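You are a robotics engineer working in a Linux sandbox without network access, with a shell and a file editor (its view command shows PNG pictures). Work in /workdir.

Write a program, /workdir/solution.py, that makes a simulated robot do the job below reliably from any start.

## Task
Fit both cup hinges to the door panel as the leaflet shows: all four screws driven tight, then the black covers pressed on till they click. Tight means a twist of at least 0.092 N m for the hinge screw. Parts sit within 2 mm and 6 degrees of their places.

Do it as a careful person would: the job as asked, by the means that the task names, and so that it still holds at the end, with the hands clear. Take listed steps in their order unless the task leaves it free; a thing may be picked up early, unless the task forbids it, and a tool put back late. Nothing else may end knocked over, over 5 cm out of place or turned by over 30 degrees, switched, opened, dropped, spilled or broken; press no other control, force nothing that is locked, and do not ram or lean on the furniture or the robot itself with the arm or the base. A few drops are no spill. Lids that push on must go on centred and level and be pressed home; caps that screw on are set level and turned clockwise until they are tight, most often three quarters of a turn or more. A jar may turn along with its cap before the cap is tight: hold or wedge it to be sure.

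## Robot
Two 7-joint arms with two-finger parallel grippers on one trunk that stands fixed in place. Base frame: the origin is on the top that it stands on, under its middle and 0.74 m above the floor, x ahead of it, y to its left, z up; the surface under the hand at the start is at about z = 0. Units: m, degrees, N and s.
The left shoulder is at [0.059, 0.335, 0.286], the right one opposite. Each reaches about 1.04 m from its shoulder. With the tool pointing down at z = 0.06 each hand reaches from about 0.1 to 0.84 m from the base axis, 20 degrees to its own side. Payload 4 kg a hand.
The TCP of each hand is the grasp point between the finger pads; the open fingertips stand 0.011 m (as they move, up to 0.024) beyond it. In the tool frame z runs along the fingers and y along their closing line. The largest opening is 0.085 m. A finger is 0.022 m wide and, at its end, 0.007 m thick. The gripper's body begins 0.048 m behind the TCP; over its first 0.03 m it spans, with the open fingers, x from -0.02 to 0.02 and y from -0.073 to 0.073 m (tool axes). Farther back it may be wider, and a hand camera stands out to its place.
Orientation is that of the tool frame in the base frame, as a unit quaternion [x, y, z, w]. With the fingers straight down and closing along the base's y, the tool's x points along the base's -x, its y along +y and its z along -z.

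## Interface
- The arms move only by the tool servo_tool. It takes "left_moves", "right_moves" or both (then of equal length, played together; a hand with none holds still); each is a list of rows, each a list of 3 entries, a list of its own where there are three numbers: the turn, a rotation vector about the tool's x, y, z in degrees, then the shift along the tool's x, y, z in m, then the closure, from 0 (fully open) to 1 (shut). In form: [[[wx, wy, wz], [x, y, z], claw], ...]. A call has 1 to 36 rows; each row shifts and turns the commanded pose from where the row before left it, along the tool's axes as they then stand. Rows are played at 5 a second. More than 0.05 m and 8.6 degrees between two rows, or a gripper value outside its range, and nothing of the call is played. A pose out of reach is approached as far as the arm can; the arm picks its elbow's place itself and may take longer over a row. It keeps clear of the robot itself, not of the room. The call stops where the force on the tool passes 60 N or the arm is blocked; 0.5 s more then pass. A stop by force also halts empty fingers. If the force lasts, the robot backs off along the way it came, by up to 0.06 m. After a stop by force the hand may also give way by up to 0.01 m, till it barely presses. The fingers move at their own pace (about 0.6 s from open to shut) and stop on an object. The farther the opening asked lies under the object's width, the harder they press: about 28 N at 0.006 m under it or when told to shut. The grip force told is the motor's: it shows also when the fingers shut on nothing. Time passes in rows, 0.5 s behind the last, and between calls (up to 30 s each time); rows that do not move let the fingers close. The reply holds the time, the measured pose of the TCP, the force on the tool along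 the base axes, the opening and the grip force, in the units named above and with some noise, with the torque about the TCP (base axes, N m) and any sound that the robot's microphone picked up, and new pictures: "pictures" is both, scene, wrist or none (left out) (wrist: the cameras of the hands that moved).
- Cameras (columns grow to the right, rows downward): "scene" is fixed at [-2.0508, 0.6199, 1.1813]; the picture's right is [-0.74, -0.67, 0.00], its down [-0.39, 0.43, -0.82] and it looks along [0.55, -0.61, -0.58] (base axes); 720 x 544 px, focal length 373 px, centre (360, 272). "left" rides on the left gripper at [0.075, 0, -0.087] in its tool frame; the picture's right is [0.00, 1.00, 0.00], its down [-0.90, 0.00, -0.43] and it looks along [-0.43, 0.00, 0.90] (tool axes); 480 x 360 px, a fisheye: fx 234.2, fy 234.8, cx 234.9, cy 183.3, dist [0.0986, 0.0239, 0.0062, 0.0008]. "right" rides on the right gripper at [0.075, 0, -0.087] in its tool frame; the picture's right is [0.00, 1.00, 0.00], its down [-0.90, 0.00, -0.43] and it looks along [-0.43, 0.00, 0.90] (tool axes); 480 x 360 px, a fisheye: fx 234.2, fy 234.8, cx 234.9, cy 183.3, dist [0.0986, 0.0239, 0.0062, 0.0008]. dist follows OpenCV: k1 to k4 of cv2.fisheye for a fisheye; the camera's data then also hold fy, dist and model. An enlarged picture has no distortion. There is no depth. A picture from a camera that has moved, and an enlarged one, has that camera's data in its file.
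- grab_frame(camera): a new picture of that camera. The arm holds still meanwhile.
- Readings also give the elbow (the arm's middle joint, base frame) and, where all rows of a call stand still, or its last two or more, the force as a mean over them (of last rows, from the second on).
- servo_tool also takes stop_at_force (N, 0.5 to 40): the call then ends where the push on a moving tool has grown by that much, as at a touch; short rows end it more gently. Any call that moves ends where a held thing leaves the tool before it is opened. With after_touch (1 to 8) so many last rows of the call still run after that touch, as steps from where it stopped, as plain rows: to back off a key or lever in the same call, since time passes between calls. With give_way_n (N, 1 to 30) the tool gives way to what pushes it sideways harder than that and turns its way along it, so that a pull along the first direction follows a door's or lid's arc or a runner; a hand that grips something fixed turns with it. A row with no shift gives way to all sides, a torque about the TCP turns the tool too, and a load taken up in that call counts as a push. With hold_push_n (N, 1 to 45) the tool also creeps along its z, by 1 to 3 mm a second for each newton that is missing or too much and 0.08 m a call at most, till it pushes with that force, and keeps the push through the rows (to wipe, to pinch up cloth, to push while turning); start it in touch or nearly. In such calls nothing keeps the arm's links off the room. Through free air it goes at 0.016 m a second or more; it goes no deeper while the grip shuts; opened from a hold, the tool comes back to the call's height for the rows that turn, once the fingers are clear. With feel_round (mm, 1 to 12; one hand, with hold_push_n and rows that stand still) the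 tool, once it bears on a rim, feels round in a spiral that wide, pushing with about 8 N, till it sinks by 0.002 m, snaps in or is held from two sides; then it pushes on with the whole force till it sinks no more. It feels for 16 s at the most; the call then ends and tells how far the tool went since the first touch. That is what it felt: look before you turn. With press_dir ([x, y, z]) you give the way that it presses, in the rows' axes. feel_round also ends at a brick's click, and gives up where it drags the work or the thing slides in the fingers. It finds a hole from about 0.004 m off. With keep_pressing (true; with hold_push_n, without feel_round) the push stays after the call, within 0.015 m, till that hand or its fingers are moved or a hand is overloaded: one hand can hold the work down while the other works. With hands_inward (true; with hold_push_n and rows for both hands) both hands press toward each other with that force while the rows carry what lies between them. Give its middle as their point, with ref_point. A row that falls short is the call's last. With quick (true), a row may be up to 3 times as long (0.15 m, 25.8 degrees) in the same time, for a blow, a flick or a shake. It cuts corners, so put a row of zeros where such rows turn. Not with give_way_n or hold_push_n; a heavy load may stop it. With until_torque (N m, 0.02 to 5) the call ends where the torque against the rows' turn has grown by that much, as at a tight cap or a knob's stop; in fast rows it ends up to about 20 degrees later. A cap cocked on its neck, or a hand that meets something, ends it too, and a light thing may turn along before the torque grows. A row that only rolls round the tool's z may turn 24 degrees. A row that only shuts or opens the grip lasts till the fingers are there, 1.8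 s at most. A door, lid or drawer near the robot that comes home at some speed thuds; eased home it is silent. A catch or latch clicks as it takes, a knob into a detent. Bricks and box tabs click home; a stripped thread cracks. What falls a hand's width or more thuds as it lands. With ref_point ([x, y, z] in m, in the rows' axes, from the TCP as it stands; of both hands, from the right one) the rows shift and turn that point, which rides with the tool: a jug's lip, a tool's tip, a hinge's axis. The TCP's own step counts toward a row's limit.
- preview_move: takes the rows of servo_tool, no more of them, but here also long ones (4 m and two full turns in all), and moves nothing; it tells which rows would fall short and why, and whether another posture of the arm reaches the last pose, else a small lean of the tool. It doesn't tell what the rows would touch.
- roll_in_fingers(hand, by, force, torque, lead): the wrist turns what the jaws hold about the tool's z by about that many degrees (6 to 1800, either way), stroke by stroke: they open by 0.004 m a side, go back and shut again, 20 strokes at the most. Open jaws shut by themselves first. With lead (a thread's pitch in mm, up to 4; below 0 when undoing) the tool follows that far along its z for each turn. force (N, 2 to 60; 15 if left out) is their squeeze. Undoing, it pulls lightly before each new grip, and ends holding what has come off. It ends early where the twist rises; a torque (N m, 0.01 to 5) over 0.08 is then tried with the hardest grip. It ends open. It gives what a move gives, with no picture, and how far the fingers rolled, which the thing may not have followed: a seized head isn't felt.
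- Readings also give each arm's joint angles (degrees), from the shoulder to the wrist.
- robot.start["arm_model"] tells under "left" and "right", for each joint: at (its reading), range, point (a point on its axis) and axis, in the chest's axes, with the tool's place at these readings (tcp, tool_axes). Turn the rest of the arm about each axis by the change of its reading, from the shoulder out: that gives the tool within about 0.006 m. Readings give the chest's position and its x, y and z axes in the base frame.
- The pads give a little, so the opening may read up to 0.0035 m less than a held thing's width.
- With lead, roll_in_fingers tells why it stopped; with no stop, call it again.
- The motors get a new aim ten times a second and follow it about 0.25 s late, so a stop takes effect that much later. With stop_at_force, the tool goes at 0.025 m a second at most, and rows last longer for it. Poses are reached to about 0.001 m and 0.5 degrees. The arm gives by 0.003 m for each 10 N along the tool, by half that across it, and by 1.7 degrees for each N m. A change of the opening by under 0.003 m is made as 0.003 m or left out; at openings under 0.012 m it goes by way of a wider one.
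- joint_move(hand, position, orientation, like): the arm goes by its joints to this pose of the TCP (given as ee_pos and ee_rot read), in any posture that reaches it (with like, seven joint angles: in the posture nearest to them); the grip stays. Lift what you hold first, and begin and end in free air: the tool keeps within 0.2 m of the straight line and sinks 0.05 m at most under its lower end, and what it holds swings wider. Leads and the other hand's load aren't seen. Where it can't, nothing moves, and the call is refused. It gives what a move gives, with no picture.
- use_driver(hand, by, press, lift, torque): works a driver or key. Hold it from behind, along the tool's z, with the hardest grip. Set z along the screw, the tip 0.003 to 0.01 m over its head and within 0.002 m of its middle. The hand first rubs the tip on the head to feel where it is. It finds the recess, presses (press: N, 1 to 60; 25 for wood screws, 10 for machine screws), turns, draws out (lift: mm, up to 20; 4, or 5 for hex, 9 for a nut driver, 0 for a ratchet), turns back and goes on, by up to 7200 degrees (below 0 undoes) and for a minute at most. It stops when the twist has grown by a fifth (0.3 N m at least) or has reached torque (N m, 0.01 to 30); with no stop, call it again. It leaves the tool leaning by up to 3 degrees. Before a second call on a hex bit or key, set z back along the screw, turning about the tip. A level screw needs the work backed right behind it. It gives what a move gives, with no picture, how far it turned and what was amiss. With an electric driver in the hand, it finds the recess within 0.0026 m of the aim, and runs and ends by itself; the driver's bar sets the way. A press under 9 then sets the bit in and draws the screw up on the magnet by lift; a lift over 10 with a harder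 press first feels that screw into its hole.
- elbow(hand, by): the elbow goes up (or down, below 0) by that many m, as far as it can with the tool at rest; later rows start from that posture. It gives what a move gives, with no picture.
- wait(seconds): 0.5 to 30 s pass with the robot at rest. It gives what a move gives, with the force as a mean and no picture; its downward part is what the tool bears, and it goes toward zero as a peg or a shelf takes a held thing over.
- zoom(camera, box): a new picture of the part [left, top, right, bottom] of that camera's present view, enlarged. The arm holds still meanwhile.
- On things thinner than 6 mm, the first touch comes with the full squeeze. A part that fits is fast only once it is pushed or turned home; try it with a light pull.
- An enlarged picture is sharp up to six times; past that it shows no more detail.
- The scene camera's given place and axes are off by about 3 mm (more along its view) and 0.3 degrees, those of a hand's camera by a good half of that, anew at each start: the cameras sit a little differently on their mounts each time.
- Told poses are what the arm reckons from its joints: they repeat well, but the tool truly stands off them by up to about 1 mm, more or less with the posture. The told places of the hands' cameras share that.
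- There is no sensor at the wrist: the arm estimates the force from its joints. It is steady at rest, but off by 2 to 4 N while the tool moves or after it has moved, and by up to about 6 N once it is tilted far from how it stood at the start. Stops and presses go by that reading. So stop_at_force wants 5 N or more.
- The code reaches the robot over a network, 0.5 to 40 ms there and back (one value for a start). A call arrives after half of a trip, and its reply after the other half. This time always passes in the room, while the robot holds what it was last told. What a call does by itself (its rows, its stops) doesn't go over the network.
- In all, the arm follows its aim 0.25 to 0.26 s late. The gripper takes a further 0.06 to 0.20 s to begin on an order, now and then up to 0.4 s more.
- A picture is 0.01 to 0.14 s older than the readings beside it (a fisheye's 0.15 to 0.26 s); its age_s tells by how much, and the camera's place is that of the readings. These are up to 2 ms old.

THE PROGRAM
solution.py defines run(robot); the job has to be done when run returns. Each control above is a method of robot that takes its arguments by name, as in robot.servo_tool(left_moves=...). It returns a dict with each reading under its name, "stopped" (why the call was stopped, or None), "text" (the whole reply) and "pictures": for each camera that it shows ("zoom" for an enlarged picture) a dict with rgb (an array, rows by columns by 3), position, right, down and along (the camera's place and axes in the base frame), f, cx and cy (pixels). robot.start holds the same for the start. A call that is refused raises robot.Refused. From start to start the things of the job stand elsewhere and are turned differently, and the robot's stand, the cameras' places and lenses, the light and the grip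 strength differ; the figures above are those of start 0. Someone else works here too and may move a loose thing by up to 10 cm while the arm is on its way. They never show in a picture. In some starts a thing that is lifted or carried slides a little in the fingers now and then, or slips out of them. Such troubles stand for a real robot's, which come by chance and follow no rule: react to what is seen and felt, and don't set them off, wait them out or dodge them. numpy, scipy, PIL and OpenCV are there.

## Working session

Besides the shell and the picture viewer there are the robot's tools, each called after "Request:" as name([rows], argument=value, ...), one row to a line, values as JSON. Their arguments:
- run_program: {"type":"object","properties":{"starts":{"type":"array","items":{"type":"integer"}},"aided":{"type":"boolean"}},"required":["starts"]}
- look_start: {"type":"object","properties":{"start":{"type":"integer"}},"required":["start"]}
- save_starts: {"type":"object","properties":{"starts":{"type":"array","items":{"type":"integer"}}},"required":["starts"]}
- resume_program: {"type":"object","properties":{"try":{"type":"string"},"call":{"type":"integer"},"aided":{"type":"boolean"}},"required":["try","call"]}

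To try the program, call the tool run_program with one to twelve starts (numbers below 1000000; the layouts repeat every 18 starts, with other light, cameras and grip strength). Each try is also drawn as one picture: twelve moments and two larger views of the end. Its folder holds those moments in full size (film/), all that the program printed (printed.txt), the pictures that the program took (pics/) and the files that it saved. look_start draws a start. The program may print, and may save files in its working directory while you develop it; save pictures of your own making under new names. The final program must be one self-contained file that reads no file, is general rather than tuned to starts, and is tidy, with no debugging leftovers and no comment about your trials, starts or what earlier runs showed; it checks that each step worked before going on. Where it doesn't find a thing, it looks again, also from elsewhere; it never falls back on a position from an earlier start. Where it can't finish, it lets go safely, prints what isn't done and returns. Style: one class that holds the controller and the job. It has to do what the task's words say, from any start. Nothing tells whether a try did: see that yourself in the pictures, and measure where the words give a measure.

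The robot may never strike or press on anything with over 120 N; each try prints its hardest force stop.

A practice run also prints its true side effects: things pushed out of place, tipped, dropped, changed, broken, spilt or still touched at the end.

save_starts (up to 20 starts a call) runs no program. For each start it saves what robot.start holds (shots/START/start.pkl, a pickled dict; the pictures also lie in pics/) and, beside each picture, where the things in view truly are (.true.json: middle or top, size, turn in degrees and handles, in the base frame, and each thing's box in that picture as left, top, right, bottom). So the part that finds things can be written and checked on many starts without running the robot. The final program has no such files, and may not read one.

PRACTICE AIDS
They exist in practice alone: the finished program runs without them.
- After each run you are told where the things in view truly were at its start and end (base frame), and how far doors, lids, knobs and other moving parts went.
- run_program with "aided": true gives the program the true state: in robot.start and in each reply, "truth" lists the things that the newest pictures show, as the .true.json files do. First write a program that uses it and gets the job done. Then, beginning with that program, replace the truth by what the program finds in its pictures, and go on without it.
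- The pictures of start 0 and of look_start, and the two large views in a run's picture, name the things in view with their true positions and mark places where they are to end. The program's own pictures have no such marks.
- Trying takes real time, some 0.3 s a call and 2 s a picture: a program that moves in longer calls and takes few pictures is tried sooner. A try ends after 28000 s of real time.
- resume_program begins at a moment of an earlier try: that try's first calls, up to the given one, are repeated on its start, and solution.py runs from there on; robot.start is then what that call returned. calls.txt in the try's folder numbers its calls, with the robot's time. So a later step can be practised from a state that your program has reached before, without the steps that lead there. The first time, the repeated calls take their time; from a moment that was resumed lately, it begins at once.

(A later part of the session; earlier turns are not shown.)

```bash
cd /workdir && cat src/c_shapes.py && sed -n 140,170p runs/051_start161/log.txt | cut -c1-200
```

```text
# ---------------------------------------------------------------- shapes (sizes in mm)

def rectangle(length, width, x=0.0, y=0.0):
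    return np.array([[-1, -1], [1, -1], [1, 1], [-1, 1]]) * [length / 2, width / 2] + [x, y]


def circle(diameter, x=0.0, y=0.0, corners=32):
    angles = np.arange(corners) * 2 * np.pi / corners
    return np.stack([np.cos(angles), np.sin(angles)], 1) * diameter / 2 + [x, y]


def at_height(outline, z):
    return np.column_stack([outline, np.full(len(outline), z)]) * MM


def solid(*layers):
    """The convex body round layers (outline, z): its faces, and its edges with their two normals."""
    corners = np.vstack([at_height(*layer) for layer in layers])
    hull = spatial.ConvexHull(corners)
    normals = hull.equations[:, :3]
    edges = [(*corners[np.delete(face, k)], normals[i], normals[j], normals[i] @ normals[j] < 0.8)
             for i, face in enumerate(hull.simplices) for k, j in enumerate(hull.neighbors[i])
             if j > i and normals[i] @ normals[j] < 0.9999]
    return Item(faces=np.unique(hull.equations.round(7), axis=0), edges=edges, weight=1.0, corners=corners)


def prism(outline, low, top):
    return solid((outline, low), (outline, top))


def loop(corners, normal=UP, weight=1.0):
    """A closed line, seen from the side that the normal points to."""
    edges = [(a, b, normal, normal, True) for a, b in zip(corners, np.roll(corners, 1, 0))]
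    return Item(faces=None, edges=edges, weight=weight)


def line(outline, z, weight=1.0):
    """A closed line on an upward face, such as the rim of a hole."""
    return loop(at_height(outline, z), UP, weight)


def sheet(width, foot, top, normal=UP):
    """The rim of a standing rectangle whose lower and upper edges run along y at (x, z)."""
    return loop(np.array([[x, side * width / 2, z] for (x, z), side in
                          ((foot, -1), (foot, 1), (top, 1), (top, -1))]) * MM, normal)


def hollow(length, width, depth, wall, chamfer):
    """The pieces of a lid that is open below. Its walls only hide things, as their seams don't show."""
    outer, inner = rectangle(length, width), rectangle(length - 2 * wall - 0.2, width - 2 * wall - 0.2)
    roof = (outer, depth), (rectangle(length - 2 * chamfer, width - 2 * chamfer), depth + chamfer)
    walls = [prism(rectangle(wall, width, side * (length - wall) / 2), 0, depth) for side in (-1, 1)]
    walls += [prism(rectangle(length, wall, 0, side * (width - wall) / 2), 0, depth) for side in (-1, 1)]
    return [Item(faces=None, edges=solid((outer, 0), *roof).edges, weight=1.0),
            *[loop(at_height(inner, z), -UP) for z in (0, depth - 0.1)],
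            *[Item(faces=body.faces, corners=body.corners, edges=[]) for body in (*walls, solid(*roof))]]


def thread(diameter, low, top, pitch, weight):
    """The ridges of a thread, as far as they face the eye."""
    turns = np.arange(0, (top - low) / pitch, 1 / 12)
    normals = np.array([direction(360 * turn) for turn in turns])
    corners = (normals * diameter / 2 + UP * (low + pitch * turns[:, None])) * MM
    edges = [(a, b, n, m, True) for a, b, n, m in zip(corners, corners[1:], normals, normals[1:])]
    return Item(faces=None, edges=edges, weight=weight)


def facets(diameter, low, top, weight):
    """Lines up a round wall, for the edges between its flats."""
    normals = [direction(angle) for angle in range(0, 360, 20)]
    edges = [(*[(n * diameter / 2 + UP * z) * MM for z in (low, top)], n, n, True) for n in normals]
    return Item(faces=None, edges=edges, weight=weight)


def shape(spacing, *pieces, boxes=(), name='', share=0.7, **traits):
    """A model: points along all edges of the pieces to match, and boxes to keep clear of."""
    samples, solids = [], [piece for piece in pieces if piece.faces is not None]
    for piece in pieces:
        for a, b, first, second, sharp in piece.edges:
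            count = int(np.ceil(np.linalg.norm(b - a) / (spacing * MM)))
            samples += [(a + (b - a) * (k + 0.5) / count, (b - a) / count, first, second, sharp,
                         piece.weight) for k in range(count)]
    points, steps, first, second, sharp, weights = map(np.array, zip(*samples))
    return Item(points=points, steps=steps, normals=(first, second), sharp=sharp, weights=weights,
                bodies=[piece.faces for piece in solids], corners=[piece.corners for piece in solids],
                middle=(points.min(0) + points.max(0)) / 2, name=name, share=share, **traits,
                boxes=extents(*boxes) or [(piece.corners.min(0), piece.corners.max(0)) for piece in solids])


def lying(model, pitch, middle, **traits):
    """The same part at rest on another side, with its middle over the origin and in its level."""
    rest = placed(pitch=pitch)
    centre, lowest = apply(rest, np.array(middle) * MM), apply(rest, model.points)[:, 2].min()
    rest[:3, 3] = -centre[0], -centre[1], -lowest
    return Item(**{**vars(model), 'rest': rest, 'level': centre[2] - lowest, 'coarse': model, **traits})


def extents(*ranges):
    """Boxes, as their low and high corners, from their ranges in x, y and z."""
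    return [np.reshape(numbers, (3, 2)).T * MM for numbers in ranges]


def room(*ranges):
    """A model that is only kept clear of."""
    return Item(name='', boxes=extents(*ranges))


def pad_end(opening):
    """How far the fingertips stand beyond the TCP; they swing on links."""
    return np.sqrt((57.49 * MM) ** 2 - (opening / 2 - 5.5 * MM) ** 2) - 33 * MM


@lru_cache(None)
def fingers(millimetres):
    """The model of both finger pads, in the tool's frame, at an opening."""
    end, angles = pad_end(millimetres * MM) / MM, np.radians(np.linspace(0, 90, 5))
    profile = [(side * (6.5 + 4.5 * np.cos(angle)), end - 4.5 + 4.5 * np.sin(angle))
               for side in (-1, 1) for angle in angles] + [(-11, end - 37.5), (11, end - 37.5)]
    return shape(1, *[solid(*[([(x, side * (millimetres / 2 + y)) for y in layer], z) for x, z in profile])
                      for side in (-1, 1) for layer in ((0.15, 1.75), (1.75, 6.85))])


PANEL_TOP, CUP_FLOOR = 18 * MM, 6.5 * MM
CUPS = [(77.5, -85.0), (77.5, 85.0)]
FLANGE_X, HOLES_Y, POST_X = -9.5, (-22.5, 22.5), 10.0
PANEL = shape(2, prism(rectangle(200, 300), 0, 18), *[line(circle(35.4, x, y), 18, 2) for x, y in CUPS],
              *[line(circle(4.3, x + FLANGE_X, y + dy, 16), 18, 4) for x, y in CUPS for dy in HOLES_Y],
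              name='panel')

# A loose thing has its frame at rest on a support. It is searched for in a level over that support,
# with a grain and in turns; a picture of its size shows it, and from an agreement of sure on it counts.
FOOT = [solid((circle(34.6), 0.5), (circle(35), 11.1)), line(circle(32.4), 11.1),
        prism(rectangle(17, 59.8, FLANGE_X), 11.5, 13.1),
        *[line(circle(5.7, FLANGE_X, y, 16), 13.1, 3) for y in HOLES_Y]]
POST = rectangle(12.7, 16.9, POST_X)
SPOTS = [loop(np.insert(circle(7.5, 0, z, 16), 0, 3.65, axis=1) * MM, direction(180)) for z in (40, 60.5)]
HINGE = shape(1, *FOOT, *SPOTS, solid((POST, 20.5), (POST, 74.3), (rectangle(11.2, 15.4, POST_X), 75)),
              name='hinge', rest=np.eye(4), level=13 * MM, grain=0.7 * MM, turns=range(0, 360, 6),
              size=0.055, sure=0.27, coarse=shape(1, *FOOT))
COVER = shape(1, solid((rectangle(23, 66), 0), (rectangle(23, 66), 8.5), (rectangle(20, 63), 10)),
              name='cover', rest=np.eye(4), level=8 * MM, grain=0.7 * MM, turns=range(-90, 90, 5),
              size=0.05, sure=0.27)
HOLLOW_COVER = shape(1, *hollow(22.6, 66.2, 9, 2.2, 1.5), boxes=[(-11.5, 11.5, -33, 33, 0, 10)],
                     name='cover', grain=COVER.grain, turns=COVER.turns, size=COVER.size, sure=COVER.sure)
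SCREW = shape(0.4, solid((circle(8.9), -2.1), (circle(8.9), 0.8), (circle(7.1), 2.1)), line(circle(6.0), 2.1),
              solid((circle(4.6), -2.1), (circle(4.6), -13.3), (circle(3.8), -14.4)),
              thread(4.8, -13.3, -3.1, 0.5, 0.25), facets(8.95, -2.1, 0.8, 0.5),
              name='screw', rest=placed((6 * MM, 0, 4.4 * MM), pitch=79), level=4 * MM, grain=0.15 * MM,
              turns=range(0, 360, 10), size=0.026, sure=0.08, share=1)

CROSS = np.array([[x * a - y * b, x * b + y * a] for a, b in ((1, 0), (0, 1), (-1, 0), (0, -1))
                  for x, y in ((5.1, -1), (5.1, 1), (1, 1))])
HANDLE = solid(*[(np.vstack([circle(diameter, x, y, 12) for x, y in rectangle(32, 32)]), 167 + side * half)
                 for diameter, half in ((10, 48), (8.7, 50.5), (5, 52.3), (0.5, 53)) for side in (-1, 1)])
DRIVER = shape(1.5, HANDLE, line(CROSS, 220, 3), prism(circle(24), 86, 114), prism(circle(6.2), 16, 86),
               solid((circle(1), 0), (circle(5), 6), (circle(5), 16)),
               *[sheet(26, (21 * side, 124), (21 * side, 190), np.array([side, 0, 0])) for side in (-1, 1)],
               name='driver', rest=placed(UP * 6 * MM), level=0.226, grain=0.6 * MM, turns=range(-45, 46, 5),
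               size=0.07, sure=0.2)
BLOCK = shape(2, prism(rectangle(105, 70), 0, 70), line(circle(11), 70, 3),
              name='tool block', rest=np.eye(4), level=0.07, grain=MM, turns=range(-45, 46, 5), size=0.085, sure=0.2)

# Until it is screwed down, a hinge hangs on its flange and leans in the cup.
LEAN = placed((-MM, 0, 11.5 * MM), pitch=3) @ placed((MM, 0, -11.5 * MM))
STANDING, DRIVEN, SCREW_TIP = placed(UP * 13.3 * MM), placed(UP * 3.7 * MM), -UP * 14.4 * MM
BARE_HOLE = shape(0.4, line(circle(5.7), 1.6), line(circle(4.3), 0))
UPRIGHT_SCREWS = [lying(SCREW, pitch, (0, 0, z), turns=[0]) for pitch, z in ((0, 2.1), (180, -2.1))]
LEANING_SCREWS = [lying(SCREW, pitch, SCREW_TIP / MM, sunk=sunk * MM) for pitch, sunk in ((32, 2), (46, 0.5), (60, 0))]

SCREW_BLOCK = shape(4, line(rectangle(40, 136), 16), *[line(circle(5, 0, y, 6), 16) for y in (-48, -16, 16, 48)],
                    boxes=[(-21, 21, -69, 69, 0, 16)])
LEAFLET = shape(12, sheet(420, (0, 0), (0, 327)), boxes=[(-2, 200, -213, 213, 0, 329), (-20, 0, -213, 213, 90, 329)])
RACK = shape(8, sheet(193, (90, 13), (84, 155)),
             *[line(rectangle(5, length, 54 - 36 * k), 52) for k, length in enumerate((188, 188, 117, 117, 117))],
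             boxes=[(-110, 110, -63, 63, 0, 53), (12, 60, -98, 98, 0, 53), (80, 95, -101, 101, 0, 157)])
HAND_TOOLS = room((-190, 30, 58, 102, 0, 33))
WALL = room((0, 500, -2000, 2000, 0, 1500))
UNSEEN = room((-500, 1500, -2000, 0, 0, 268))
UPPER_ARM = room(*[(-a, a, -b, b, 230, 750) for a, b in ((82, 34), (34, 82), (62, 62))])
STAND = room((-1000, 1500, -2000, 2000, -100, 0), (-120, 74, -30, 30, 82, 102), (-42, 42, -33, 33, 0, 82),
             (-16, 16, -16, 16, 0, 250), (-28, 28, -28, 28, 250, 900),
             *[(x - a, x + a, y - b, y + b, 0, top) for x, y, top in ((0, 0, 50), (60, 330, 340), (60, -330, 340))
               for a, b in ((51, 20), (20, 51), (38, 38))])
1199.8 c65       thing SCREW (293.3 -141.0 4.4|0.0 79.0 0.0) 0.05 ? 
1199.8 c65       thing SCREW (317.8 -198.5 4.4|0.0 79.0 0.0) 0.04 ? 
1199.8 c65   >>> search l
1199.8 c65   >>>> look_at l
1199.8 c65      choose 84 finite 84 -> ('left', np.float64(0.44), ['(334.2 -124.8 313.8|90 8)']) 0.0s
1204.2 c67      at l (334.0 -124.0 314.5|90 8) J [64, 26, 12, 72, -10, 76, 39]
1204.2 c73   >>>> find_parts l
1204.2 c73       thing PANEL (353.0 64.0 0.0|0.0 0.0 0.0) 0.3  
1204.2 c73       thing DRIVER (428.8 282.9 6.0|0.2 0.0 0.0) 0.3  
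1204.2 c73       thing BLOCK (428.8 282.9 0.0|0.2 0.0 0.0) 0.3  
1204.2 c73       thing HINGE (430.5 -21.0 6.5|0.6 0.0 0.0) 0.3  fitted
1204.2 c73       thing HINGE (430.5 149.0 6.5|-0.0 0.0 0.0) 0.3  fitted
1204.2 c73       thing COVER (421.0 -21.1 18.0|0.6 0.0 0.0) 0.3  fitted
1204.2 c73       thing SCREW (421.0 171.5 21.7|-0.0 0.0 0.0) 0.3  fitted
1204.2 c73       thing SCREW (421.3 -43.6 21.7|0.6 0.0 0.0) 0.3  fitted
1204.2 c73       thing SCREW (421.0 126.5 21.7|-0.0 0.0 0.0) 0.3  fitted
1204.2 c73       thing SCREW (420.7 1.4 21.7|0.6 0.0 0.0) 0.3  fitted
1204.2 c73       thing SCREW (334.4 -46.6 32.4|0.0 79.0 0.0) 0.07 ? 
1204.2 c73       thing SCREW (316.7 -44.7 32.4|0.0 79.0 0.0) 0.06 ? 
1204.2 c73       thing SCREW (342.3 12.6 32.4|0.0 79.0 0.0) 0.05 ? 
1204.2 c73       thing SCREW (324.2 14.9 32.4|0.0 79.0 0.0) 0.05 ? 
1204.2 c73       thing SCREW (325.9 -186.7 25.7|0.0 79.0 0.0) 0.08 ? 
1204.2 c73       thing SCREW (293.3 -141.0 4.4|0.0 79.0 0.0) 0.05 ? 
1204.2 c73       thing SCREW (317.8 -198.5 4.4|0.0 79.0 0.0) 0.04 ? 
1204.2 c73       thing COVER (514.6 -55.7 0.0|-1.4 0.0 0.0) 0.3  
1204.2 c73       thing SCREW (508.6 -87.0 14.4|0.0 79.0 0.0) 0.07 ? 
1204.2 c73      choose 0 finite 0 -> None 0.0s
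1204.2 c73   !! TROUBLE in fetch : no way to take the cover was found
1204.2 c73   > fit_cover l the left hinge
1204.2 c73   >> fetch l cover
1204.2 c73   >>> look_at l
```

```bash
cd /workdir && ls runs/051_start161/ runs/051_start161/pics | head -30; cat sv.py; sed -n 184,200p src/c_shapes.py; cat src/e_room.py | sed -n 1,120p
```

```text
runs/051_start161/:
calls.txt
film
film.png
fits.pk
log.txt
pics
printed.txt
solution.py
views.pk

runs/051_start161/pics:
1003_zoom.json
1003_zoom.png
1008_zoom.json
1008_zoom.png
1012_zoom.json
1012_zoom.png
718_left.json
718_left.png
719_right.json
719_right.png
721_zoom.json
721_zoom.png
722_zoom.json
722_zoom.png
724_zoom.json
724_zoom.png
725_zoom.json
725_zoom.png
# sv.py RUN cols scale n1 n2 ... : montage of stored views, with the fits made on them ('-' prefix: no overlay)
from lib import *
run,cols,scale=sys.argv[1],int(sys.argv[2]),float(sys.argv[3]); R=views(run)
try: F=loadpk(rundir(run)+'/fits.pk')
except FileNotFoundError: F=[]
ims=[]
for a in sys.argv[4:]:
    n=abs(int(a)); r=R[n]; v=V_(r)
    items=[] if a[0]=='-' else [(globals()[f['model']],f['frame']) for f in F if f['n']==n and f['model'] in globals() and f['model'] not in ('ORANGE','joined')][-1:]
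    ims.append(draw(v,items,scale,text=f"{n} {r['ctx'][-1]}"))
h=max(i.shape[0] for i in ims); w=max(i.shape[1] for i in ims)
ims=[cv2.copyMakeBorder(i,0,h-i.shape[0],0,w-i.shape[1],0) for i in ims]
while len(ims)%cols: ims.append(ims[0]*0)
cv2.imwrite('pics/m1.png',np.vstack([np.hstack(ims[k:k+cols]) for k in range(0,len(ims),cols)]))
               for a, b in ((51, 20), (20, 51), (38, 38))])


# ---------------------------------------------------------------- room to move

def hand_spheres(opening):
    """Spheres (x, y, z, radius) in the tool's frame that fill the fingers, wrist and camera."""
    half, end = opening / MM / 2, pad_end(opening) / MM
    finger = [(x, half + 3.5, end - back, 3.5) for x in (-7.5, 0, 7.5) for back in (3.5, 11, 19, 27)]
    finger += [(0, half + 8, end - 32, 10), (0, half + 18, end - 48, 15), (0, half / 2 + 8, end - 62, 20),
               (0, half / 2 + 40, -72, 16)]
    body = [(0, 0, -100, 39), (0, 0, -130, 42), (0, 0, -165, 45), (0, 0, -200, 45), (0, 0, -235, 45),
            (0, 0, -270, 46), (0, 0, -310, 55), (82, 0, -102, 25), (50, 0, -125, 25), (-38, 0, -98, 20)]
    return np.array(finger + [(x, -y, z, radius) for x, y, z, radius in finger] + body) * MM


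def load_spheres(model, hold):
    """Points all over a held thing's boxes, as spheres in the tool's frame."""
    points = [point for low, high in model.boxes for point in
              product(*[np.linspace(a, b, int((b - a) / 0.025) + 2) for a, b in zip(low, high)])]
    return np.column_stack([apply(hold, points), np.zeros(len(points))])


def carried(frames, spheres):
    """The spheres of a tool at each of its frames."""
    centres = spheres[:, :3] @ frames[..., :3, :3].swapaxes(-1, -2) + frames[..., None, :3, 3]
    return np.concatenate([centres, np.broadcast_to(spheres[:, 3:], centres.shape[:-1] + (1,))], -1)


def link_spheres(shoulder, elbow, wrist):
    """Spheres along the upper arm and the forearm."""
    centres = np.stack([a + (b - a) * part for a, b in ((shoulder, elbow), (elbow, wrist))
                        for part in (0.4, 0.6, 0.8, 1.0)], -2)
    return np.concatenate([centres, np.full(centres.shape[:-1] + (1,), 0.048)], -1)


def boxes_of(things):
    return [(shifted(thing.frame, thing.frame[:3, :3] @ (low + high) / 2), (high - low) / 2)
            for thing in things for low, high in thing.model.boxes]


def gaps(spheres, boxes, margin):
    """How far each sphere is from the nearest box; boxes over margin below it don't count."""
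    flat = spheres.reshape(-1, 4)
    result, lowest = np.full(len(flat), 1.0), flat[:, 2] - flat[:, 3] - margin
    for frame, half in boxes:
        near = np.flatnonzero(lowest < frame[2, 3] + np.abs(frame[2, :3]) @ half)
        outside = np.abs((flat[near, :3] - frame[:3, 3]) @ frame[:3, :3]) - half
        distance = np.linalg.norm(np.maximum(outside, 0), axis=1) + np.minimum(outside.max(1, initial=-1), 0)
        result[near] = np.minimum(result[near], distance - flat[near, 3])
    return result.reshape(spheres.shape[:-1])


def screened(point, eye, boxes, margin):
    """Whether one of the boxes, grown by the margin, holds a point or hides it from the eye."""
    bodies = [np.column_stack([np.vstack([np.eye(3), -np.eye(3)]), -np.tile(half + margin, 2)]) @ inverse(frame)
              for frame, half in boxes]
    return hidden(point[None], eye, bodies)[0]


def strain(arm, frames, spheres, boxes):
    """The cost of each row of tool frames for an arm with its elbow up: infinite where one of them
    is out of reach or has no room, and high near the limits of the joints."""
    upper, fore, last = arm.lengths
    wrist = frames[..., :3, 3] - last * frames[..., :3, 2]
    reach, along = np.linalg.norm(wrist - arm.shoulder, axis=-1, keepdims=True), unit(wrist - arm.shoulder)
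    foot = np.minimum((upper ** 2 - fore ** 2 + reach ** 2) / (2 * reach), upper)
    elbow = arm.shoulder + along * foot + unit(UP - along * along[..., 2:]) * np.sqrt(upper ** 2 - foot ** 2)
    forearm = np.einsum('...i,...ij', unit(wrist - elbow), frames[..., :3, :3])
    bend, roll, reach = np.degrees(np.arccos(forearm[..., 2])), np.abs(heading(forearm)), reach[..., 0]
    cost = (((reach - 0.5) / 0.22) ** 4 + (np.maximum(roll - 135, 0) / 30) ** 2
            + (np.maximum(np.abs(bend - 62) - 35, 0) / 18) ** 2)
    cost = np.where((reach > 0.26) & (reach < 0.715) & (bend < 120), cost, np.inf).max(1)
    near = np.isfinite(cost)
    spheres = np.concatenate([carried(frames[near], spheres), link_spheres(arm.shoulder, elbow[near], wrist[near])], 2)
    gap = gaps(spheres, boxes + arm.fence, 0).min((1, 2), initial=1)
    cost[near] += np.where(gap < 0, np.inf, 3 * np.maximum(1 - gap / (8 * MM), 0) ** 2)
    return cost


def path(centre, start, goal, height, bend, haste, count):
    """Tool poses from start to goal: up to the height, across, and down again. With bend they go
    round the centre, with haste the tool hangs straight on the way. The first and the last five
    are on the upright legs."""
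    ends = np.array([start, goal])
    ends[:, 2] = np.maximum(ends[:, 2], height)
    across, offsets = np.linspace(*ends, count + 1), ends[:, :2] - centre[:2]
    part = np.linspace(0, 1, count + 1) ** (1 + haste)
    across[:, 4] = start[4] * part[::-1] + goal[4] * part
    if bend:
        radius = np.linspace(*np.linalg.norm(offsets, axis=1), count + 1)
        angle = np.radians(np.linspace(*heading(offsets), count + 1))
        across[:, :2] = centre[:2] + (radius * [np.cos(angle), np.sin(angle)]).T
    return np.vstack([np.linspace(start, ends[0], 6)[:-1], across, np.linspace(ends[1], goal, 6)[1:]])


def route(arm, joints, start, goal, spheres, boxes):
    """The best way between two tool frames that keeps the arm inside its limits and clear of
    the boxes: its frames, its cost and the joint angles at its end. None if there is no way.
    Wrist and links that are near a box at the start need only come no nearer."""
    start, goal = tool_pose(start), tool_pose(goal)
    turn = wrap(goal[3] - start[3])
    for winding in (turn, turn - np.copysign(360, turn)):
        goal[3] = start[3] + winding
        count = int(max(np.linalg.norm(goal[:3] - start[:3]) / 0.025, np.linalg.norm(goal[3:] - start[3:]) / 7.5)) + 1
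        poses = np.array([path(arm.shoulder, start, goal, min(start[2], goal[2]) + rise, bend, haste, count)
                          for rise in (0, 0.025, 0.06, 0.12, 0.2, 0.3) for bend in (True, False)
                          for haste in ((0, 2) if max(abs(start[4]), abs(goal[4])) > 30 and count > 8 else (0,))])
        frames = tool_frames(poses)
        angles, places, misses = follow(arm, np.tile(joints, (len(poses), 1)), frames)
        slack = np.degrees(np.minimum(angles - arm.limits[:, 0], arm.limits[:, 1] - angles)).min(2)
        able = (slack >= min(3, slack[0, 0] - 0.5)).all(1) & (misses[:, 1:] < 0.01).all(1)
        if not able.any():
            continue
        frames, angles, slack = frames[able], angles[able], slack[able]
        links = link_spheres(arm.shoulder, places[able][..., 3, :], places[able][..., 5, :])
        body = np.concatenate([carried(frames, spheres), links], 2)
        gap = gaps(body, boxes + arm.fence, 0.025)
        margins = np.minimum(np.minimum(np.arange(count + 1), np.arange(count, -1, -1)) + 1, 4) * 3 * MM
        needed = np.concatenate([[min(gap[0, 0].min() - MM, 0)] * 5, margins, [0] * 5])[:, None]
        needed = np.where(body[0, 0, :, 3] > 0.03, np.minimum(needed, gap[0, 0] - MM), needed)
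```

```bash
cd /workdir && cat src/d_match.py; cat lib.py; cat dev/log.py
```

```text
# ---------------------------------------------------------------- matching models to pictures

def edge_field(rgb, blur):
    """Per pixel, the doubled direction of the colour gradient as a vector that is about 1 long
    on the crest of any clear edge, whatever its contrast."""
    light = np.log(rgb.astype(np.float32) + 25)
    soft = cv2.GaussianBlur(light, (0, 0), blur) - 0.7 * cv2.GaussianBlur(light, (0, 0), 2 * blur)
    across, along = cv2.Sobel(soft, -1, 1, 0), cv2.Sobel(soft, -1, 0, 1)
    field = np.dstack([(across ** 2 - along ** 2).sum(2), (2 * across * along).sum(2)])
    strength = np.sqrt(np.hypot(field[..., 0], field[..., 1]))
    reach = 2 * int(np.ceil(1.5 * blur)) + 1
    crest = cv2.dilate(strength, np.ones((reach, reach), np.uint8))
    floor = 1.5 * np.median(strength) + 0.12 / blur
    return field / (crest ** 2 + np.float32(floor ** 2))[..., None]


def edges_of(view, blur):
    if blur not in view.fields:
        view.fields[blur] = edge_field(view.rgb, blur) * (1 - view.blind[..., None])
    return view.fields[blur]


def hidden(points, eye, bodies):
    """Which points lie behind one of the convex bodies, seen from the eye."""
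    behind = np.zeros(len(points), bool)
    for faces in bodies:
        outside = points @ faces[:, :3].T + faces[:, 3] + 0.05 * MM
        slope = (eye - points) @ faces[:, :3].T
        crossing = -outside / np.where(np.abs(slope) < 1e-9, 1e-9, slope)
        enter, leave = np.where(slope < 0, crossing, 0).max(1), np.where(slope >= 0, crossing, 1).min(1)
        behind |= np.minimum(leave, 1) > np.maximum(enter, 0)
    return behind


def outline(model, frame, view, others=()):
    """The model's edge points that a view can show; others are (model, frame) in the way."""
    eye = apply(inverse(frame), view.frame[:3, 3])
    first, second = [((eye - model.points) * normal).sum(1) > 0 for normal in model.normals]
    index = np.flatnonzero((first != second) | (first & model.sharp))
    index = index[~hidden(model.points[index], eye, model.bodies)]
    for other, place in others:
        into = inverse(place) @ frame
        index = index[~hidden(apply(into, model.points[index]), apply(into, eye), other.bodies)]
    return model.points[index], model.steps[index], model.weights[index]


def doubled(steps, weights):
    """What edge_field holds on edges that run along the steps, times their length and weight."""
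    x, y = steps[..., 0], steps[..., 1]
    return np.stack([y * y - x * x, -2 * x * y], -1) * (weights / (np.hypot(x, y) + 1e-9))[..., None]


def sample(image, pixels):
    pixels = pixels.astype(np.float32)
    return cv2.remap(image, pixels[..., 0], pixels[..., 1], cv2.INTER_LINEAR)


def in_picture(view, pixels):
    inside = ((pixels > 2) & (pixels < np.array(view.rgb.shape[1::-1]) - 3)).all(-1)
    column, row = np.moveaxis(np.where(inside[..., None], pixels, 0).astype(int), -1, 0)
    return inside & (view.blind[row, column] == 0)


def agreement(model, frame, views, blur, others=(), share=0.7):
    """A function that tells, from 0 to 1, how well the model fits the views near this frame.
    It counts against the fit if less than the given share of the model is in the pictures."""
    seen, total, whole = [], 0.0, 0.0
    for view in views:
        points, steps, weights = outline(model, frame, view, others)
        pixels = project(view, apply(frame, points))
        wanted = doubled(project(view, apply(frame, points + steps)) - pixels, weights)
        shown, lengths = in_picture(view, pixels), np.linalg.norm(wanted, axis=1)
        total, whole = total + lengths[shown].sum(), whole + lengths.sum()
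        if shown.any():
            seen.append((view, points[shown], wanted[shown]))

    def score(at):
        return sum((sample(edges_of(view, blur), project(view, apply(at, points))[None])[0] * wanted).sum()
                   for view, points, wanted in seen) / max(total, share * whole, 1e-9)
    return score


def refine(model, frame, views, freedom='xyZ', axes=np.eye(4), others=(), blurs=(3, 1.5), share=0.7):
    """Slides and turns the model till it fits best. Small letters of freedom shift it along the
    given axes, capitals turn it about them. Gives the frame and the agreement."""
    radius = np.linalg.norm(model.points - model.middle, axis=1).max()
    pixel = np.linalg.norm(apply(frame, model.middle) - views[0].frame[:3, 3]) / views[0].focus[0]
    twists = np.eye(6)[['xyzXYZ'.index(letter) for letter in freedom]].reshape(-1, 2, 3)
    twists = twists @ axes[:3, :3].T * [[pixel], [1.5 * pixel / radius]]

    def moved(amounts):
        shift, turn = np.tensordot(amounts, twists, 1)
        step = np.eye(4)
        step[:3, :3] = cv2.Rodrigues(turn)[0]
        step[:3, 3] = shift + pivot - step[:3, :3] @ pivot
        return step @ frame

    for blur in blurs:
        score, pivot = agreement(model, frame, views, blur, others, share), apply(frame, model.middle)
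        simplex = np.vstack([np.zeros(len(twists)), np.eye(len(twists)) * blur])
        best = optimize.minimize(lambda amounts: -score(moved(amounts)), simplex[0], method='Nelder-Mead',
                                 options=dict(initial_simplex=simplex, xatol=0.1 * blur, fatol=1e-3))
        frame = moved(best.x)
    return frame, -best.fun


def flatten(view, plane, reach, step):
    """The view as a square map of the plane round its origin, and where it has no picture."""
    count = int(reach / step)
    x, y = np.meshgrid(*[np.arange(-count, count + 1) * step] * 2)
    pixels = project(view, apply(plane, np.dstack([x, y, 0 * x])))
    shrink = np.linalg.norm(pixels[count, count + 1] - pixels[count, count])
    rgb = cv2.GaussianBlur(view.rgb, (0, 0), 0.4 * shrink) if shrink > 1.5 else view.rgb
    return sample(rgb, pixels), ~in_picture(view, pixels)


def scan(model, frames, view, plane, reach, step, count):
    """Slides the model, in each of the frames, over the plane by up to reach.
    Gives the best few frames."""
    into = inverse(plane)
    eye = apply(into, view.frame[:3, 3])

    def cast(points):
        return (eye + (points - eye) * (eye[2] / (eye[2] - points[:, 2:])))[:, :2] / step

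    stencils = []
    for frame in frames:
        points, steps, weights = outline(model, frame, view)
        spots = cast(apply(into @ frame, points))
        stencils.append((spots, doubled(cast(apply(into @ frame, points + steps)) - spots, weights)))
    size = int(max(np.abs(spots).max(initial=0) for spots, _ in stencils)) + 2
    rgb, blank = flatten(view, plane, reach + size * step, step)
    field = edge_field(rgb, 1.2)
    field[ndimage.binary_dilation(blank, iterations=4)] = 0
    scores = []
    for spots, wanted in stencils:
        stencil = np.zeros((2 * size + 1, 2 * size + 1, 2), np.float32)
        column, row = (np.rint(spots).astype(int) + size).T
        np.add.at(stencil, (row, column), wanted / (np.linalg.norm(wanted, axis=1).sum() + 1e-9))
        scores.append(cv2.matchTemplate(field, stencil, cv2.TM_CCORR))
    scores = np.array(scores)
    crests = np.argwhere(scores == ndimage.maximum_filter(scores, (5, 9, 9), mode=('wrap', 'nearest', 'nearest')))
    crests = crests[np.argsort(-scores[tuple(crests.T)])[:count]]
    half = scores.shape[1] // 2
    return [shifted(frames[k], plane[:3, :2] @ [column - half, row - half] * step) for k, row, column in crests]


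def best_fit(fits):
    return max(fits, key=lambda fit: fit[1], default=(None, 0.0))


def best_guess(model, guesses, views, freedom, blurs=(3, 1.5), **options):
    """Refines the model from those few of the guessed frames in which it fits best."""
    ranked = []
    for _, group in groupby(guesses, lambda guess: guess[:3, :3].tobytes()):
        frames = list(group)
        score = agreement(model, frames[len(frames) // 2], views, blurs[0], options.get('others', ()), 0)
        ranked += [(score(frame), frame) for frame in frames]
    ranked.sort(key=lambda pair: -pair[0])
    return best_fit(refine(model, frame, views, freedom, blurs=blurs, **options) for _, frame in ranked[:5])


def bottom(model, frame):
    return apply(frame, model.points)[:, 2].min()


def on_end(frame):
    return abs(frame[2, 2]) > 0.99


def footing(model, frame):
    """The frame on its support under a thing at rest."""
    return frame @ inverse(model.rest)


def sightings(model, point, yaw, view, reach, step, count):
    """Frames in which the model, at rest near a point of its support, might be what the view shows."""
    frames = [placed(point, yaw + turn) @ model.rest for turn in model.turns]
    return scan(getattr(model, 'coarse', model), frames, view, placed(point + UP * model.level), reach, step, count)


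def match(model, frame, view, reach):
    """The best frame, and its agreement, of a model that is slid and turned on its support."""
    ground = footing(model, frame)
    guesses = sightings(model, ground[:3, 3], heading(ground[:3, 0]), view, reach, model.grain, 6)
    return best_fit(refine(model, guess, [view], blurs=(2.5, 1.5), share=model.share) for guess in guesses)


def all_round(model, frame, score, view):
    """A fit whose agreement is cut down if one half of the model finds little support."""
    halves = [Item(**{**vars(model), 'weights': model.weights * (side * offsets > 0)})
              for offsets in (model.points - model.middle).T[:2] for side in (-1, 1)]
    return frame, min(score, *[2 * agreement(half, frame, [view], 1.5, share=0)(frame) for half in halves])


def match_askew(model, frame, view):
    """Like match, but the thing may turn out to lie tilted or higher, on something else."""
    flat, score = all_round(model, *match(model, frame, view, 0.017), view)
    pivot, sight = placed(model.middle), view.frame[:3, 3] - apply(flat, model.middle)
    starts = [(rise, np.eye(4)) for rise in (-0.012, 0, 0.012)]
    if score < 1.3 * model.sure:
        starts += [(rise, placed(pitch=pitch, roll=roll))
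                   for rise in (-0.008, 0.008) for pitch, roll in circle(50, corners=4)]
    fits = [refine(model, shifted(flat @ pivot @ tilt @ inverse(pivot), sight * rise / sight[2]), [view], 'xyzXYZ',
                   blurs=(5, 3, 1.5)) for rise, tilt in starts]
    askew, better = best_fit(all_round(model, *fit, view) for fit in fits if -0.012 < bottom(model, fit[0]) < 0.032)
    if better <= max(1.2 * score, 0) or alike(flat, askew, 5 * MM, 8):
        return flat, max(score, better)
    return shifted(askew, sight * max(-bottom(model, askew), 0) / sight[2]), better


def likeliest_side(model, sides, frame, foot, view):
    """Which of its sides a part rests on, at a foot or on the screw heads over it: a model and a frame.
    In doubt it stays as it was thought."""
    grounds = [placed(foot + UP * z, heading(footing(model, frame)[:3, 0])) for z in (0, 6 * MM)]
    fits = {side: best_fit(all_round(side, *match(side, ground @ side.rest, view, 0.017), view) for ground in grounds)
            for side in sides}
    best = max(sides, key=lambda side: fits[side][1] * side.favour
               * (1 if side is model else 0.87 * (fits[side][1] > 1.3 * side.sure)))
    return best, frame if best is model is sides[0] else fits[best][0]


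def same_place(model, frame, other, place):
    """Whether two sightings are too near each other to be of two things."""
    return np.linalg.norm((apply(place, other.middle) - apply(frame, model.middle))[:2]) < 0.44 * model.size


def joined(parts, middle, reach):
    """One model of the edges that several (model, frame) have within reach of a middle."""
    points, steps, first, second, sharp, weights = [np.concatenate(column) for column in zip(*[
        (apply(frame, model.points), *[vectors @ frame[:3, :3].T for vectors in (model.steps, *model.normals)],
         model.sharp, model.weights) for model, frame in parts])]
    near = np.linalg.norm((points - middle) * [1, 1, 2], axis=1) < reach
    return Item(points=points[near], steps=steps[near], normals=(first[near], second[near]), sharp=sharp[near],
                weights=weights[near], middle=middle,
                bodies=[faces @ inverse(frame) for model, frame in parts for faces in model.bodies])


def grid(reach, step):
    """Shifts by up to reach, which is given for x, y and z."""
    return np.array(list(product(*[np.arange(-int(limit / step), limit / step + 0.1) * step for limit in reach])))


def sweep(model, frames, views, reach):
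    """Slides a wire model over the table in all views at once. Gives its best frame and agreement."""
    shifts, fits = grid(reach, 4 * MM), []
    for frame in frames:
        points, found, total = shifts[:, None] + apply(frame, model.points), 0.0, 0.0
        for view in views:
            pixels = project(view, points)
            steps = project(view, points + model.steps @ frame[:3, :3].T) - pixels
            shown = in_picture(view, pixels)
            found = found + (sample(edges_of(view, 1.5), pixels) * unit(doubled(steps, shown))).sum((1, 2))
            total = total + shown.sum(1)
        scores = found / (total + 0.2 * total.max() + 1)
        fits.append((shifted(frame, shifts[scores.argmax()]), scores.max()))
    return best_fit(fits)


def orange_handle(frame, views, reach):
    """The frame near a given one in which the driver's handle covers most orange, and how much."""
    shifts = grid((reach, reach, 0), 4 * MM)
    inside = np.vstack([at_height(rectangle(38, 38), z) for z in range(118, 220, 20)])
    points, found, total = shifts[:, None] + apply(frame, inside), 0.0, 0.0
    for view in views:
        red, green, blue = view.rgb.astype(np.float32).transpose(2, 0, 1) + 10
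        orange = ((red > 1.6 * green) & (red > 2.4 * blue) & (red > 90)).astype(np.float32)
        pixels = project(view, points)
        found = found + sample(cv2.blur(orange, (5, 5)), pixels).sum(1)
        total = total + in_picture(view, pixels).sum(1)
    scores = found / (total + len(inside))
    return shifted(frame, shifts[scores.argmax()]), scores.max()


def glitter(view, frame):
    """How much more detail there is inside a screw than in the rest of the picture."""
    soft = cv2.GaussianBlur(np.log(view.rgb.astype(np.float32).mean(2) + 25), (0, 0), 1)
    detail = np.hypot(cv2.Sobel(soft, -1, 1, 0), cv2.Sobel(soft, -1, 0, 1))
    inside = np.vstack([at_height(circle(2, corners=4), z) for z in np.arange(-13, 1, 0.25)])
    return np.median(sample(detail, project(view, apply(frame, inside))[None])) - np.median(detail)


def leaning_screw(model, mouth, view):
    """The frame and agreement of a screw that leans with its tip in the mouth of a hole.
    Seen end on, it can't be told from the hole itself."""
    frame, _ = match(model, placed(mouth - UP * model.sunk) @ model.rest, view, 4 * MM)
    frame, score = refine(SCREW, frame, [view], 'xyXY', share=1)
    side_on = unit(view.frame[:3, 3] - frame[:3, 3]) @ frame[:3, 2] < 0.88
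    return frame, score * side_on * (glitter(view, frame) > 0.1)


def specks(view, centre, reach, step=0.5 * MM):
    """Places of a screw's size that have detail in all directions, as (point, strength)."""
    rgb, blank = flatten(view, placed(centre), reach, step)
    light = np.log(cv2.GaussianBlur(rgb, (0, 0), 0.7) + np.float32(25)).mean(2)
    detail = np.sqrt(np.maximum(cv2.cornerMinEigenVal(light, 5), 0))
    detail = cv2.morphologyEx(detail, cv2.MORPH_OPEN, cv2.getStructuringElement(cv2.MORPH_ELLIPSE, (7, 7)))
    strength = 4 * cv2.GaussianBlur(detail, (0, 0), 5)
    crests = (strength == ndimage.maximum_filter(strength, 25)) & (strength > 0.07)
    crests &= ~ndimage.maximum_filter(blank, int(20 * MM / step), mode='constant', cval=True)
    return [(centre + np.append(crest[::-1] - len(blank) // 2, 0) * step, strength[tuple(crest)])
            for crest in np.argwhere(crests)]
import glob,pickle,time,json,os,sys
for f in sorted(glob.glob('/workdir/src/[a-m]_*.py')): exec(compile(open(f).read(),f,'exec'))
from mont import montage
np.set_printoptions(precision=4,suppress=True,linewidth=170)
HINGE1, HINGE2, HINGE3, HINGE4, HINGE5, HINGE6 = HINGES[1:]; COVER1, COVER2, COVER3 = COVERS[1:]
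def old(run,n): return as_view(pickle.load(open(glob.glob(f'runs/{run}*/v{n:03d}_*.pkl')[0],'rb'))['pic'])
def draw(view,items,scale=2,others=(),text=''):
    im=cv2.resize(view.rgb[...,::-1],None,fx=scale,fy=scale,interpolation=cv2.INTER_CUBIC)
    for k,(m,f) in enumerate(items):
        p,_,_=outline(m,f,view,others)
        for u in (project(view,apply(f,p))+0.5)*scale-0.5:
            if abs(u).max()<5000: cv2.circle(im,(int(u[0]*16),int(u[1]*16)),12,(0,255,0),-1,cv2.LINE_AA,4)
    cv2.putText(im,text,(3,14),0,0.5,(0,255,255),1)
    return im
def desc(f): return (f[:3,3]*1000).round(2).tolist(), Rotation.from_matrix(f[:3,:3]).as_euler('ZYX',degrees=True).round(1).tolist()
def rec(run): return pickle.load(open(glob.glob(f'runs/{run}*/views.pkl')[0],'rb'))
def ground(v,z,px=(240,240)):
    d=v.frame[:3,:3]@np.array([*((np.array(px)-v.centre)/v.focus),1]); return v.frame[:3,3]+d*(z-v.frame[2,3])/d[2]
def truth(V,name):
    return list({tuple(t['centre']):t for v in V for t in v['truth'] if t['name'].startswith(name)}.values())
def loadpk(path):
    out=[]
    with open(path,'rb') as f:
        while True:
            try: out.append(pickle.load(f))
            except EOFError: return out
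def rundir(run): return sorted(glob.glob(f'/workdir/runs/{run}*'))[0]
def views(run):
    R={r['n']:r for r in loadpk(rundir(run)+'/views.pk')}
    return R
def V_(r,mask=True,load=False):
    front=[(fingers(round(r['opening']/MM)),r['tool'])] if mask else []
    if load and r['load']: front.append((globals()[r['load']],r['tool']@r['hold']))
    return as_view({**r['pic'],'rgb':cv2.imdecode(r['pic']['rgb'],1)[...,::-1]},r['cam'] if 'cam' in r else told_camera(r['pic'])@placed(r['offset']),front)
RUNS=lambda p:[d[len('/workdir/runs/'):] for d in sorted(glob.glob('/workdir/runs/'+p+'*'))]
def job_at(r,drop=()):
    """A HingeFitter without a robot that knows what the run knew at a view."""
    g=globals()
    j=HingeFitter.__new__(HingeFitter); j.things=[]; j.mirages=[]; j.missed_at=[]; j.load=None; j.setbacks=0
    j.cups=[Item(seat=placed((x*MM,y*MM,CUP_FLOOR)),hinge=None) for x,y in CUPS]; j.holes=[Item(cup=c,y=y,screw=None) for c in j.cups for y in HOLES_Y]
    for m,f,s in r['things']:
        if m in drop and s is None: continue
        t=j.add(g[m],f); t.seat=s
        if m=='PANEL': j.panel=t
        if m=='WALL': j.wall=t
        if m=='HINGE' and s is not None: j.cups[int(s[1,3]>0)].hinge=t
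    return j


# ======== development harness (not part of the final program)
import warnings; warnings.filterwarnings("ignore", "Gimbal")
import pickle, time, functools, traceback, os
_LOG = open('log.txt', 'w'); _T0 = time.time(); _J = [None]; _N = [0, 0]
TIME_LIMIT = 2600
HINGE1, HINGE2, HINGE3, HINGE4, HINGE5, HINGE6 = HINGES[1:]; COVER1, COVER2, COVER3 = COVERS[1:]
def _w(*a):
    t = _J[0].state.get('time', 0) if _J[0] else 0
    _LOG.write('%6.1f c%-4d ' % (t, _N[0]) + ' '.join(str(x) for x in a) + '\n'); _LOG.flush()
def _d(f): return '(%.1f %.1f %.1f|%.1f %.1f %.1f)' % (*(f[:3, 3] * 1000), *Rotation.from_matrix(f[:3, :3]).as_euler('ZYX', degrees=True))
def _p(f): return '(%.1f %.1f %.1f|%.0f %.0f)' % (*(f[:3, 3] * 1000), *tool_pose(f)[3:])
def _name(m): return next((k for k, v in globals().items() if v is m and k.isupper()), 'joined')
_CTX = []; _QUIET = ('grip', 'choose', 'feel', 'hover', 'travel', 'insert', 'note')
def _wrap(name):
    f = getattr(HingeFitter, name)
    @functools.wraps(f)
    def g(self, *a, **k):
        _J[0] = self; _CTX.append(name); t = time.time()
        if name not in _QUIET: _w('>' * len(_CTX), name, self.hand[0], *[getattr(x, 'name', '') for x in a if isinstance(x, Item)])
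        try: r = f(self, *a, **k)
        except Trouble as e:
            if not hasattr(e, 'said'): e.said = 1; _w('!! TROUBLE in', name, ':', e)
            raise
        finally: _CTX.pop()
        if name == 'choose': _w('   choose', len(a[0]), 'finite', sum(o.cost < np.inf for o in a[0]), '->', r and (r.hand, round(r.total, 2), [_p(s[0]) for s in r.stops]), '%.1fs' % (time.time() - t))
        if name == 'travel': _w('   at', self.hand[0], _p(self.tool()), 'J', self.reading('joint angles').round().astype(int).tolist())
        if name in ('feel', 'hover'): _w('  ', name, r, _p(self.tool()), 'F', self.reading('force').tolist(), 'load', self.load and _d(self.tool() @ self.load.hold))
        if name in ('take', 'locate_load') and self.load: _w('   hold', r, _d(self.load.hold), 'off', _d(inverse(self.load.grasp.hold) @ self.load.hold), 'open', self.reading('opening'), 'grip', self.state.get(self.hand + '_finger_force'))
        if name in ('locate', 'locate_driver', 'locate_screw', 'locate_load', 'take') and not r: _w('!! FALSE from', name)
        if name == 'locate_screw' and r: _w('   screw seat', _d(inverse(self.flange(a[0].cup, a[0].y)) @ a[0].screw.seat))
        if name == 'grip' and a[0] == 0: _w('   shut to', self.reading('opening'), _p(self.tool()))
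        if name == 'calibrate': _w('   mount', _d(self.mount[self.hand]))
        if name == 'find_parts':
            for th in self.things[3:]:
                if th.model.name: _w('    thing', _name(th.model), _d(th.frame), round(float(th.score), 2), '?' * (not th.certain), 'fitted' * (th.seat is not None))
        return r
    setattr(HingeFitter, name, g)
for _n in '''grip calibrate park travel choose feel hover insert look_at find find_furnishings find_parts survey search locate locate_driver locate_panel locate_load locate_screw
 fetch shove take bring set_down put_aside fit_hinge stand_screw drive_screw withdraw return_driver fit_cover release start_afresh let_go press press_from_above'''.split(): _wrap(_n)
_call0 = HingeFitter.call
def _call(self, name, **k):
    _J[0] = self; r = _call0(self, name, **k); _N[0] += 1
    if name in ('zoom', 'grab_frame'):
        pic = r['pictures']['zoom' if name == 'zoom' else k['camera']]
        _N[1] += 1; tr = [t for t in r.get('truth', []) or []]
        rec = dict(n=_N[1], call=_N[0], ctx=list(_CTX), hand=self.hand, tool=self.tool(), opening=float(self.reading('opening')), cam=self.tool() @ self.mount[self.hand], truth=tr,
                   pic={**pic, 'rgb': cv2.imencode('.jpg', np.ascontiguousarray(np.asarray(pic['rgb'], np.uint8)[..., ::-1]), [cv2.IMWRITE_JPEG_QUALITY, 97, cv2.IMWRITE_JPEG_SAMPLING_FACTOR, cv2.IMWRITE_JPEG_SAMPLING_FACTOR_444])[1]},
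                   hold=self.load and self.load.hold.copy(), load=self.load and _name(self.load.thing.model), things=[(_name(t.model), t.frame.copy(), None if t.seat is None else t.seat.copy()) for t in self.things])
        with open('views.pk', 'ab') as f: pickle.dump(rec, f)
        if _CTX and _CTX[-1] not in ('survey', 'search', 'calibrate', 'find'):
            _w('   view', _N[1], [(t['name'].split()[-1], *[round(c * 1000) for c in t['centre']], t.get('yaw'), t.get('tilt')) for t in tr if any(s in t['name'] for s in ('hinge screw', 'cup hinge', 'cover', 'laminated', 'tool block')) or t['name'] == 'electric cross screwdriver'] if tr else '')
    elif name == 'preview_move':
        if f'{self.hand} hand would fall short' in r: _w('!! preview', r['text'][:200].replace('\n', ' '))
    elif r.get('stopped') or r.get('heard') or name not in ('servo_tool', 'wait') or (_CTX and _CTX[-1] in ('withdraw', 'press')):
        _w('   *', name, 'stop:', (r.get('stopped') or '')[:90], 'heard:', r.get('heard'), 'turned', r.get('turned'), _p(self.tool()), 'F', self.reading('force').tolist(), 'T', self.reading('wrist_torque').tolist(), 'open', self.reading('opening'))
        if name == 'use_driver': _w('   text', r['text'][:100].replace('\n', ' '), {a: b for a, b in r.items() if not a.startswith(('left', 'right', 'chest', 'text', 'pictures', 'truth'))})
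    return r
HingeFitter.call = _call
_DEPTH = [0]
def _wrapf(name):
    f = globals()[name]
    def g(*a, **k):
        _DEPTH[0] += 1
        try: r = f(*a, **k)
        finally: _DEPTH[0] -= 1
        if not _DEPTH[0] and _CTX and _CTX[-1] not in ('find_parts',) and r[0] is not None:
            m = _name(a[0]) if isinstance(a[0], Item) else 'ORANGE'
            _w('   fit', 'v%d' % _N[1], name, m, _d(r[0]), '%.2f' % r[1], 'from', _d(a[1]) if isinstance(a[1], np.ndarray) and a[1].shape == (4, 4) else '')
            with open('fits.pk', 'ab') as o: pickle.dump(dict(n=_N[1], ctx=list(_CTX), model=m, frame=r[0], score=r[1], guess=a[1] if isinstance(a[1], np.ndarray) else None), o)
        return r
    globals()[name] = g
for _n in ('refine', 'match', 'sweep', 'orange_handle', 'best_guess', 'match_askew', 'leaning_screw'): _wrapf(_n)
_side0 = likeliest_side
def likeliest_side(model, sides, frame, foot, view):
    r = _side0(model, sides, frame, foot, view); _w('   side', _name(model), '->', _name(r[0])); return r
_glitter0 = glitter
def glitter(*a):
    r = _glitter0(*a); _w('   glitter %.3f' % r); return r
_run0 = run
def run(robot):
    try: _run0(robot)
    except Exception: _w(traceback.format_exc()); print(traceback.format_exc()[-120:])
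    _w('END real', round(time.time() - _T0), 'cpu', round(time.process_time()))
    print('sim', _J[0].state.get('time'), 'real', round(time.time() - _T0), 'calls', _N)
```

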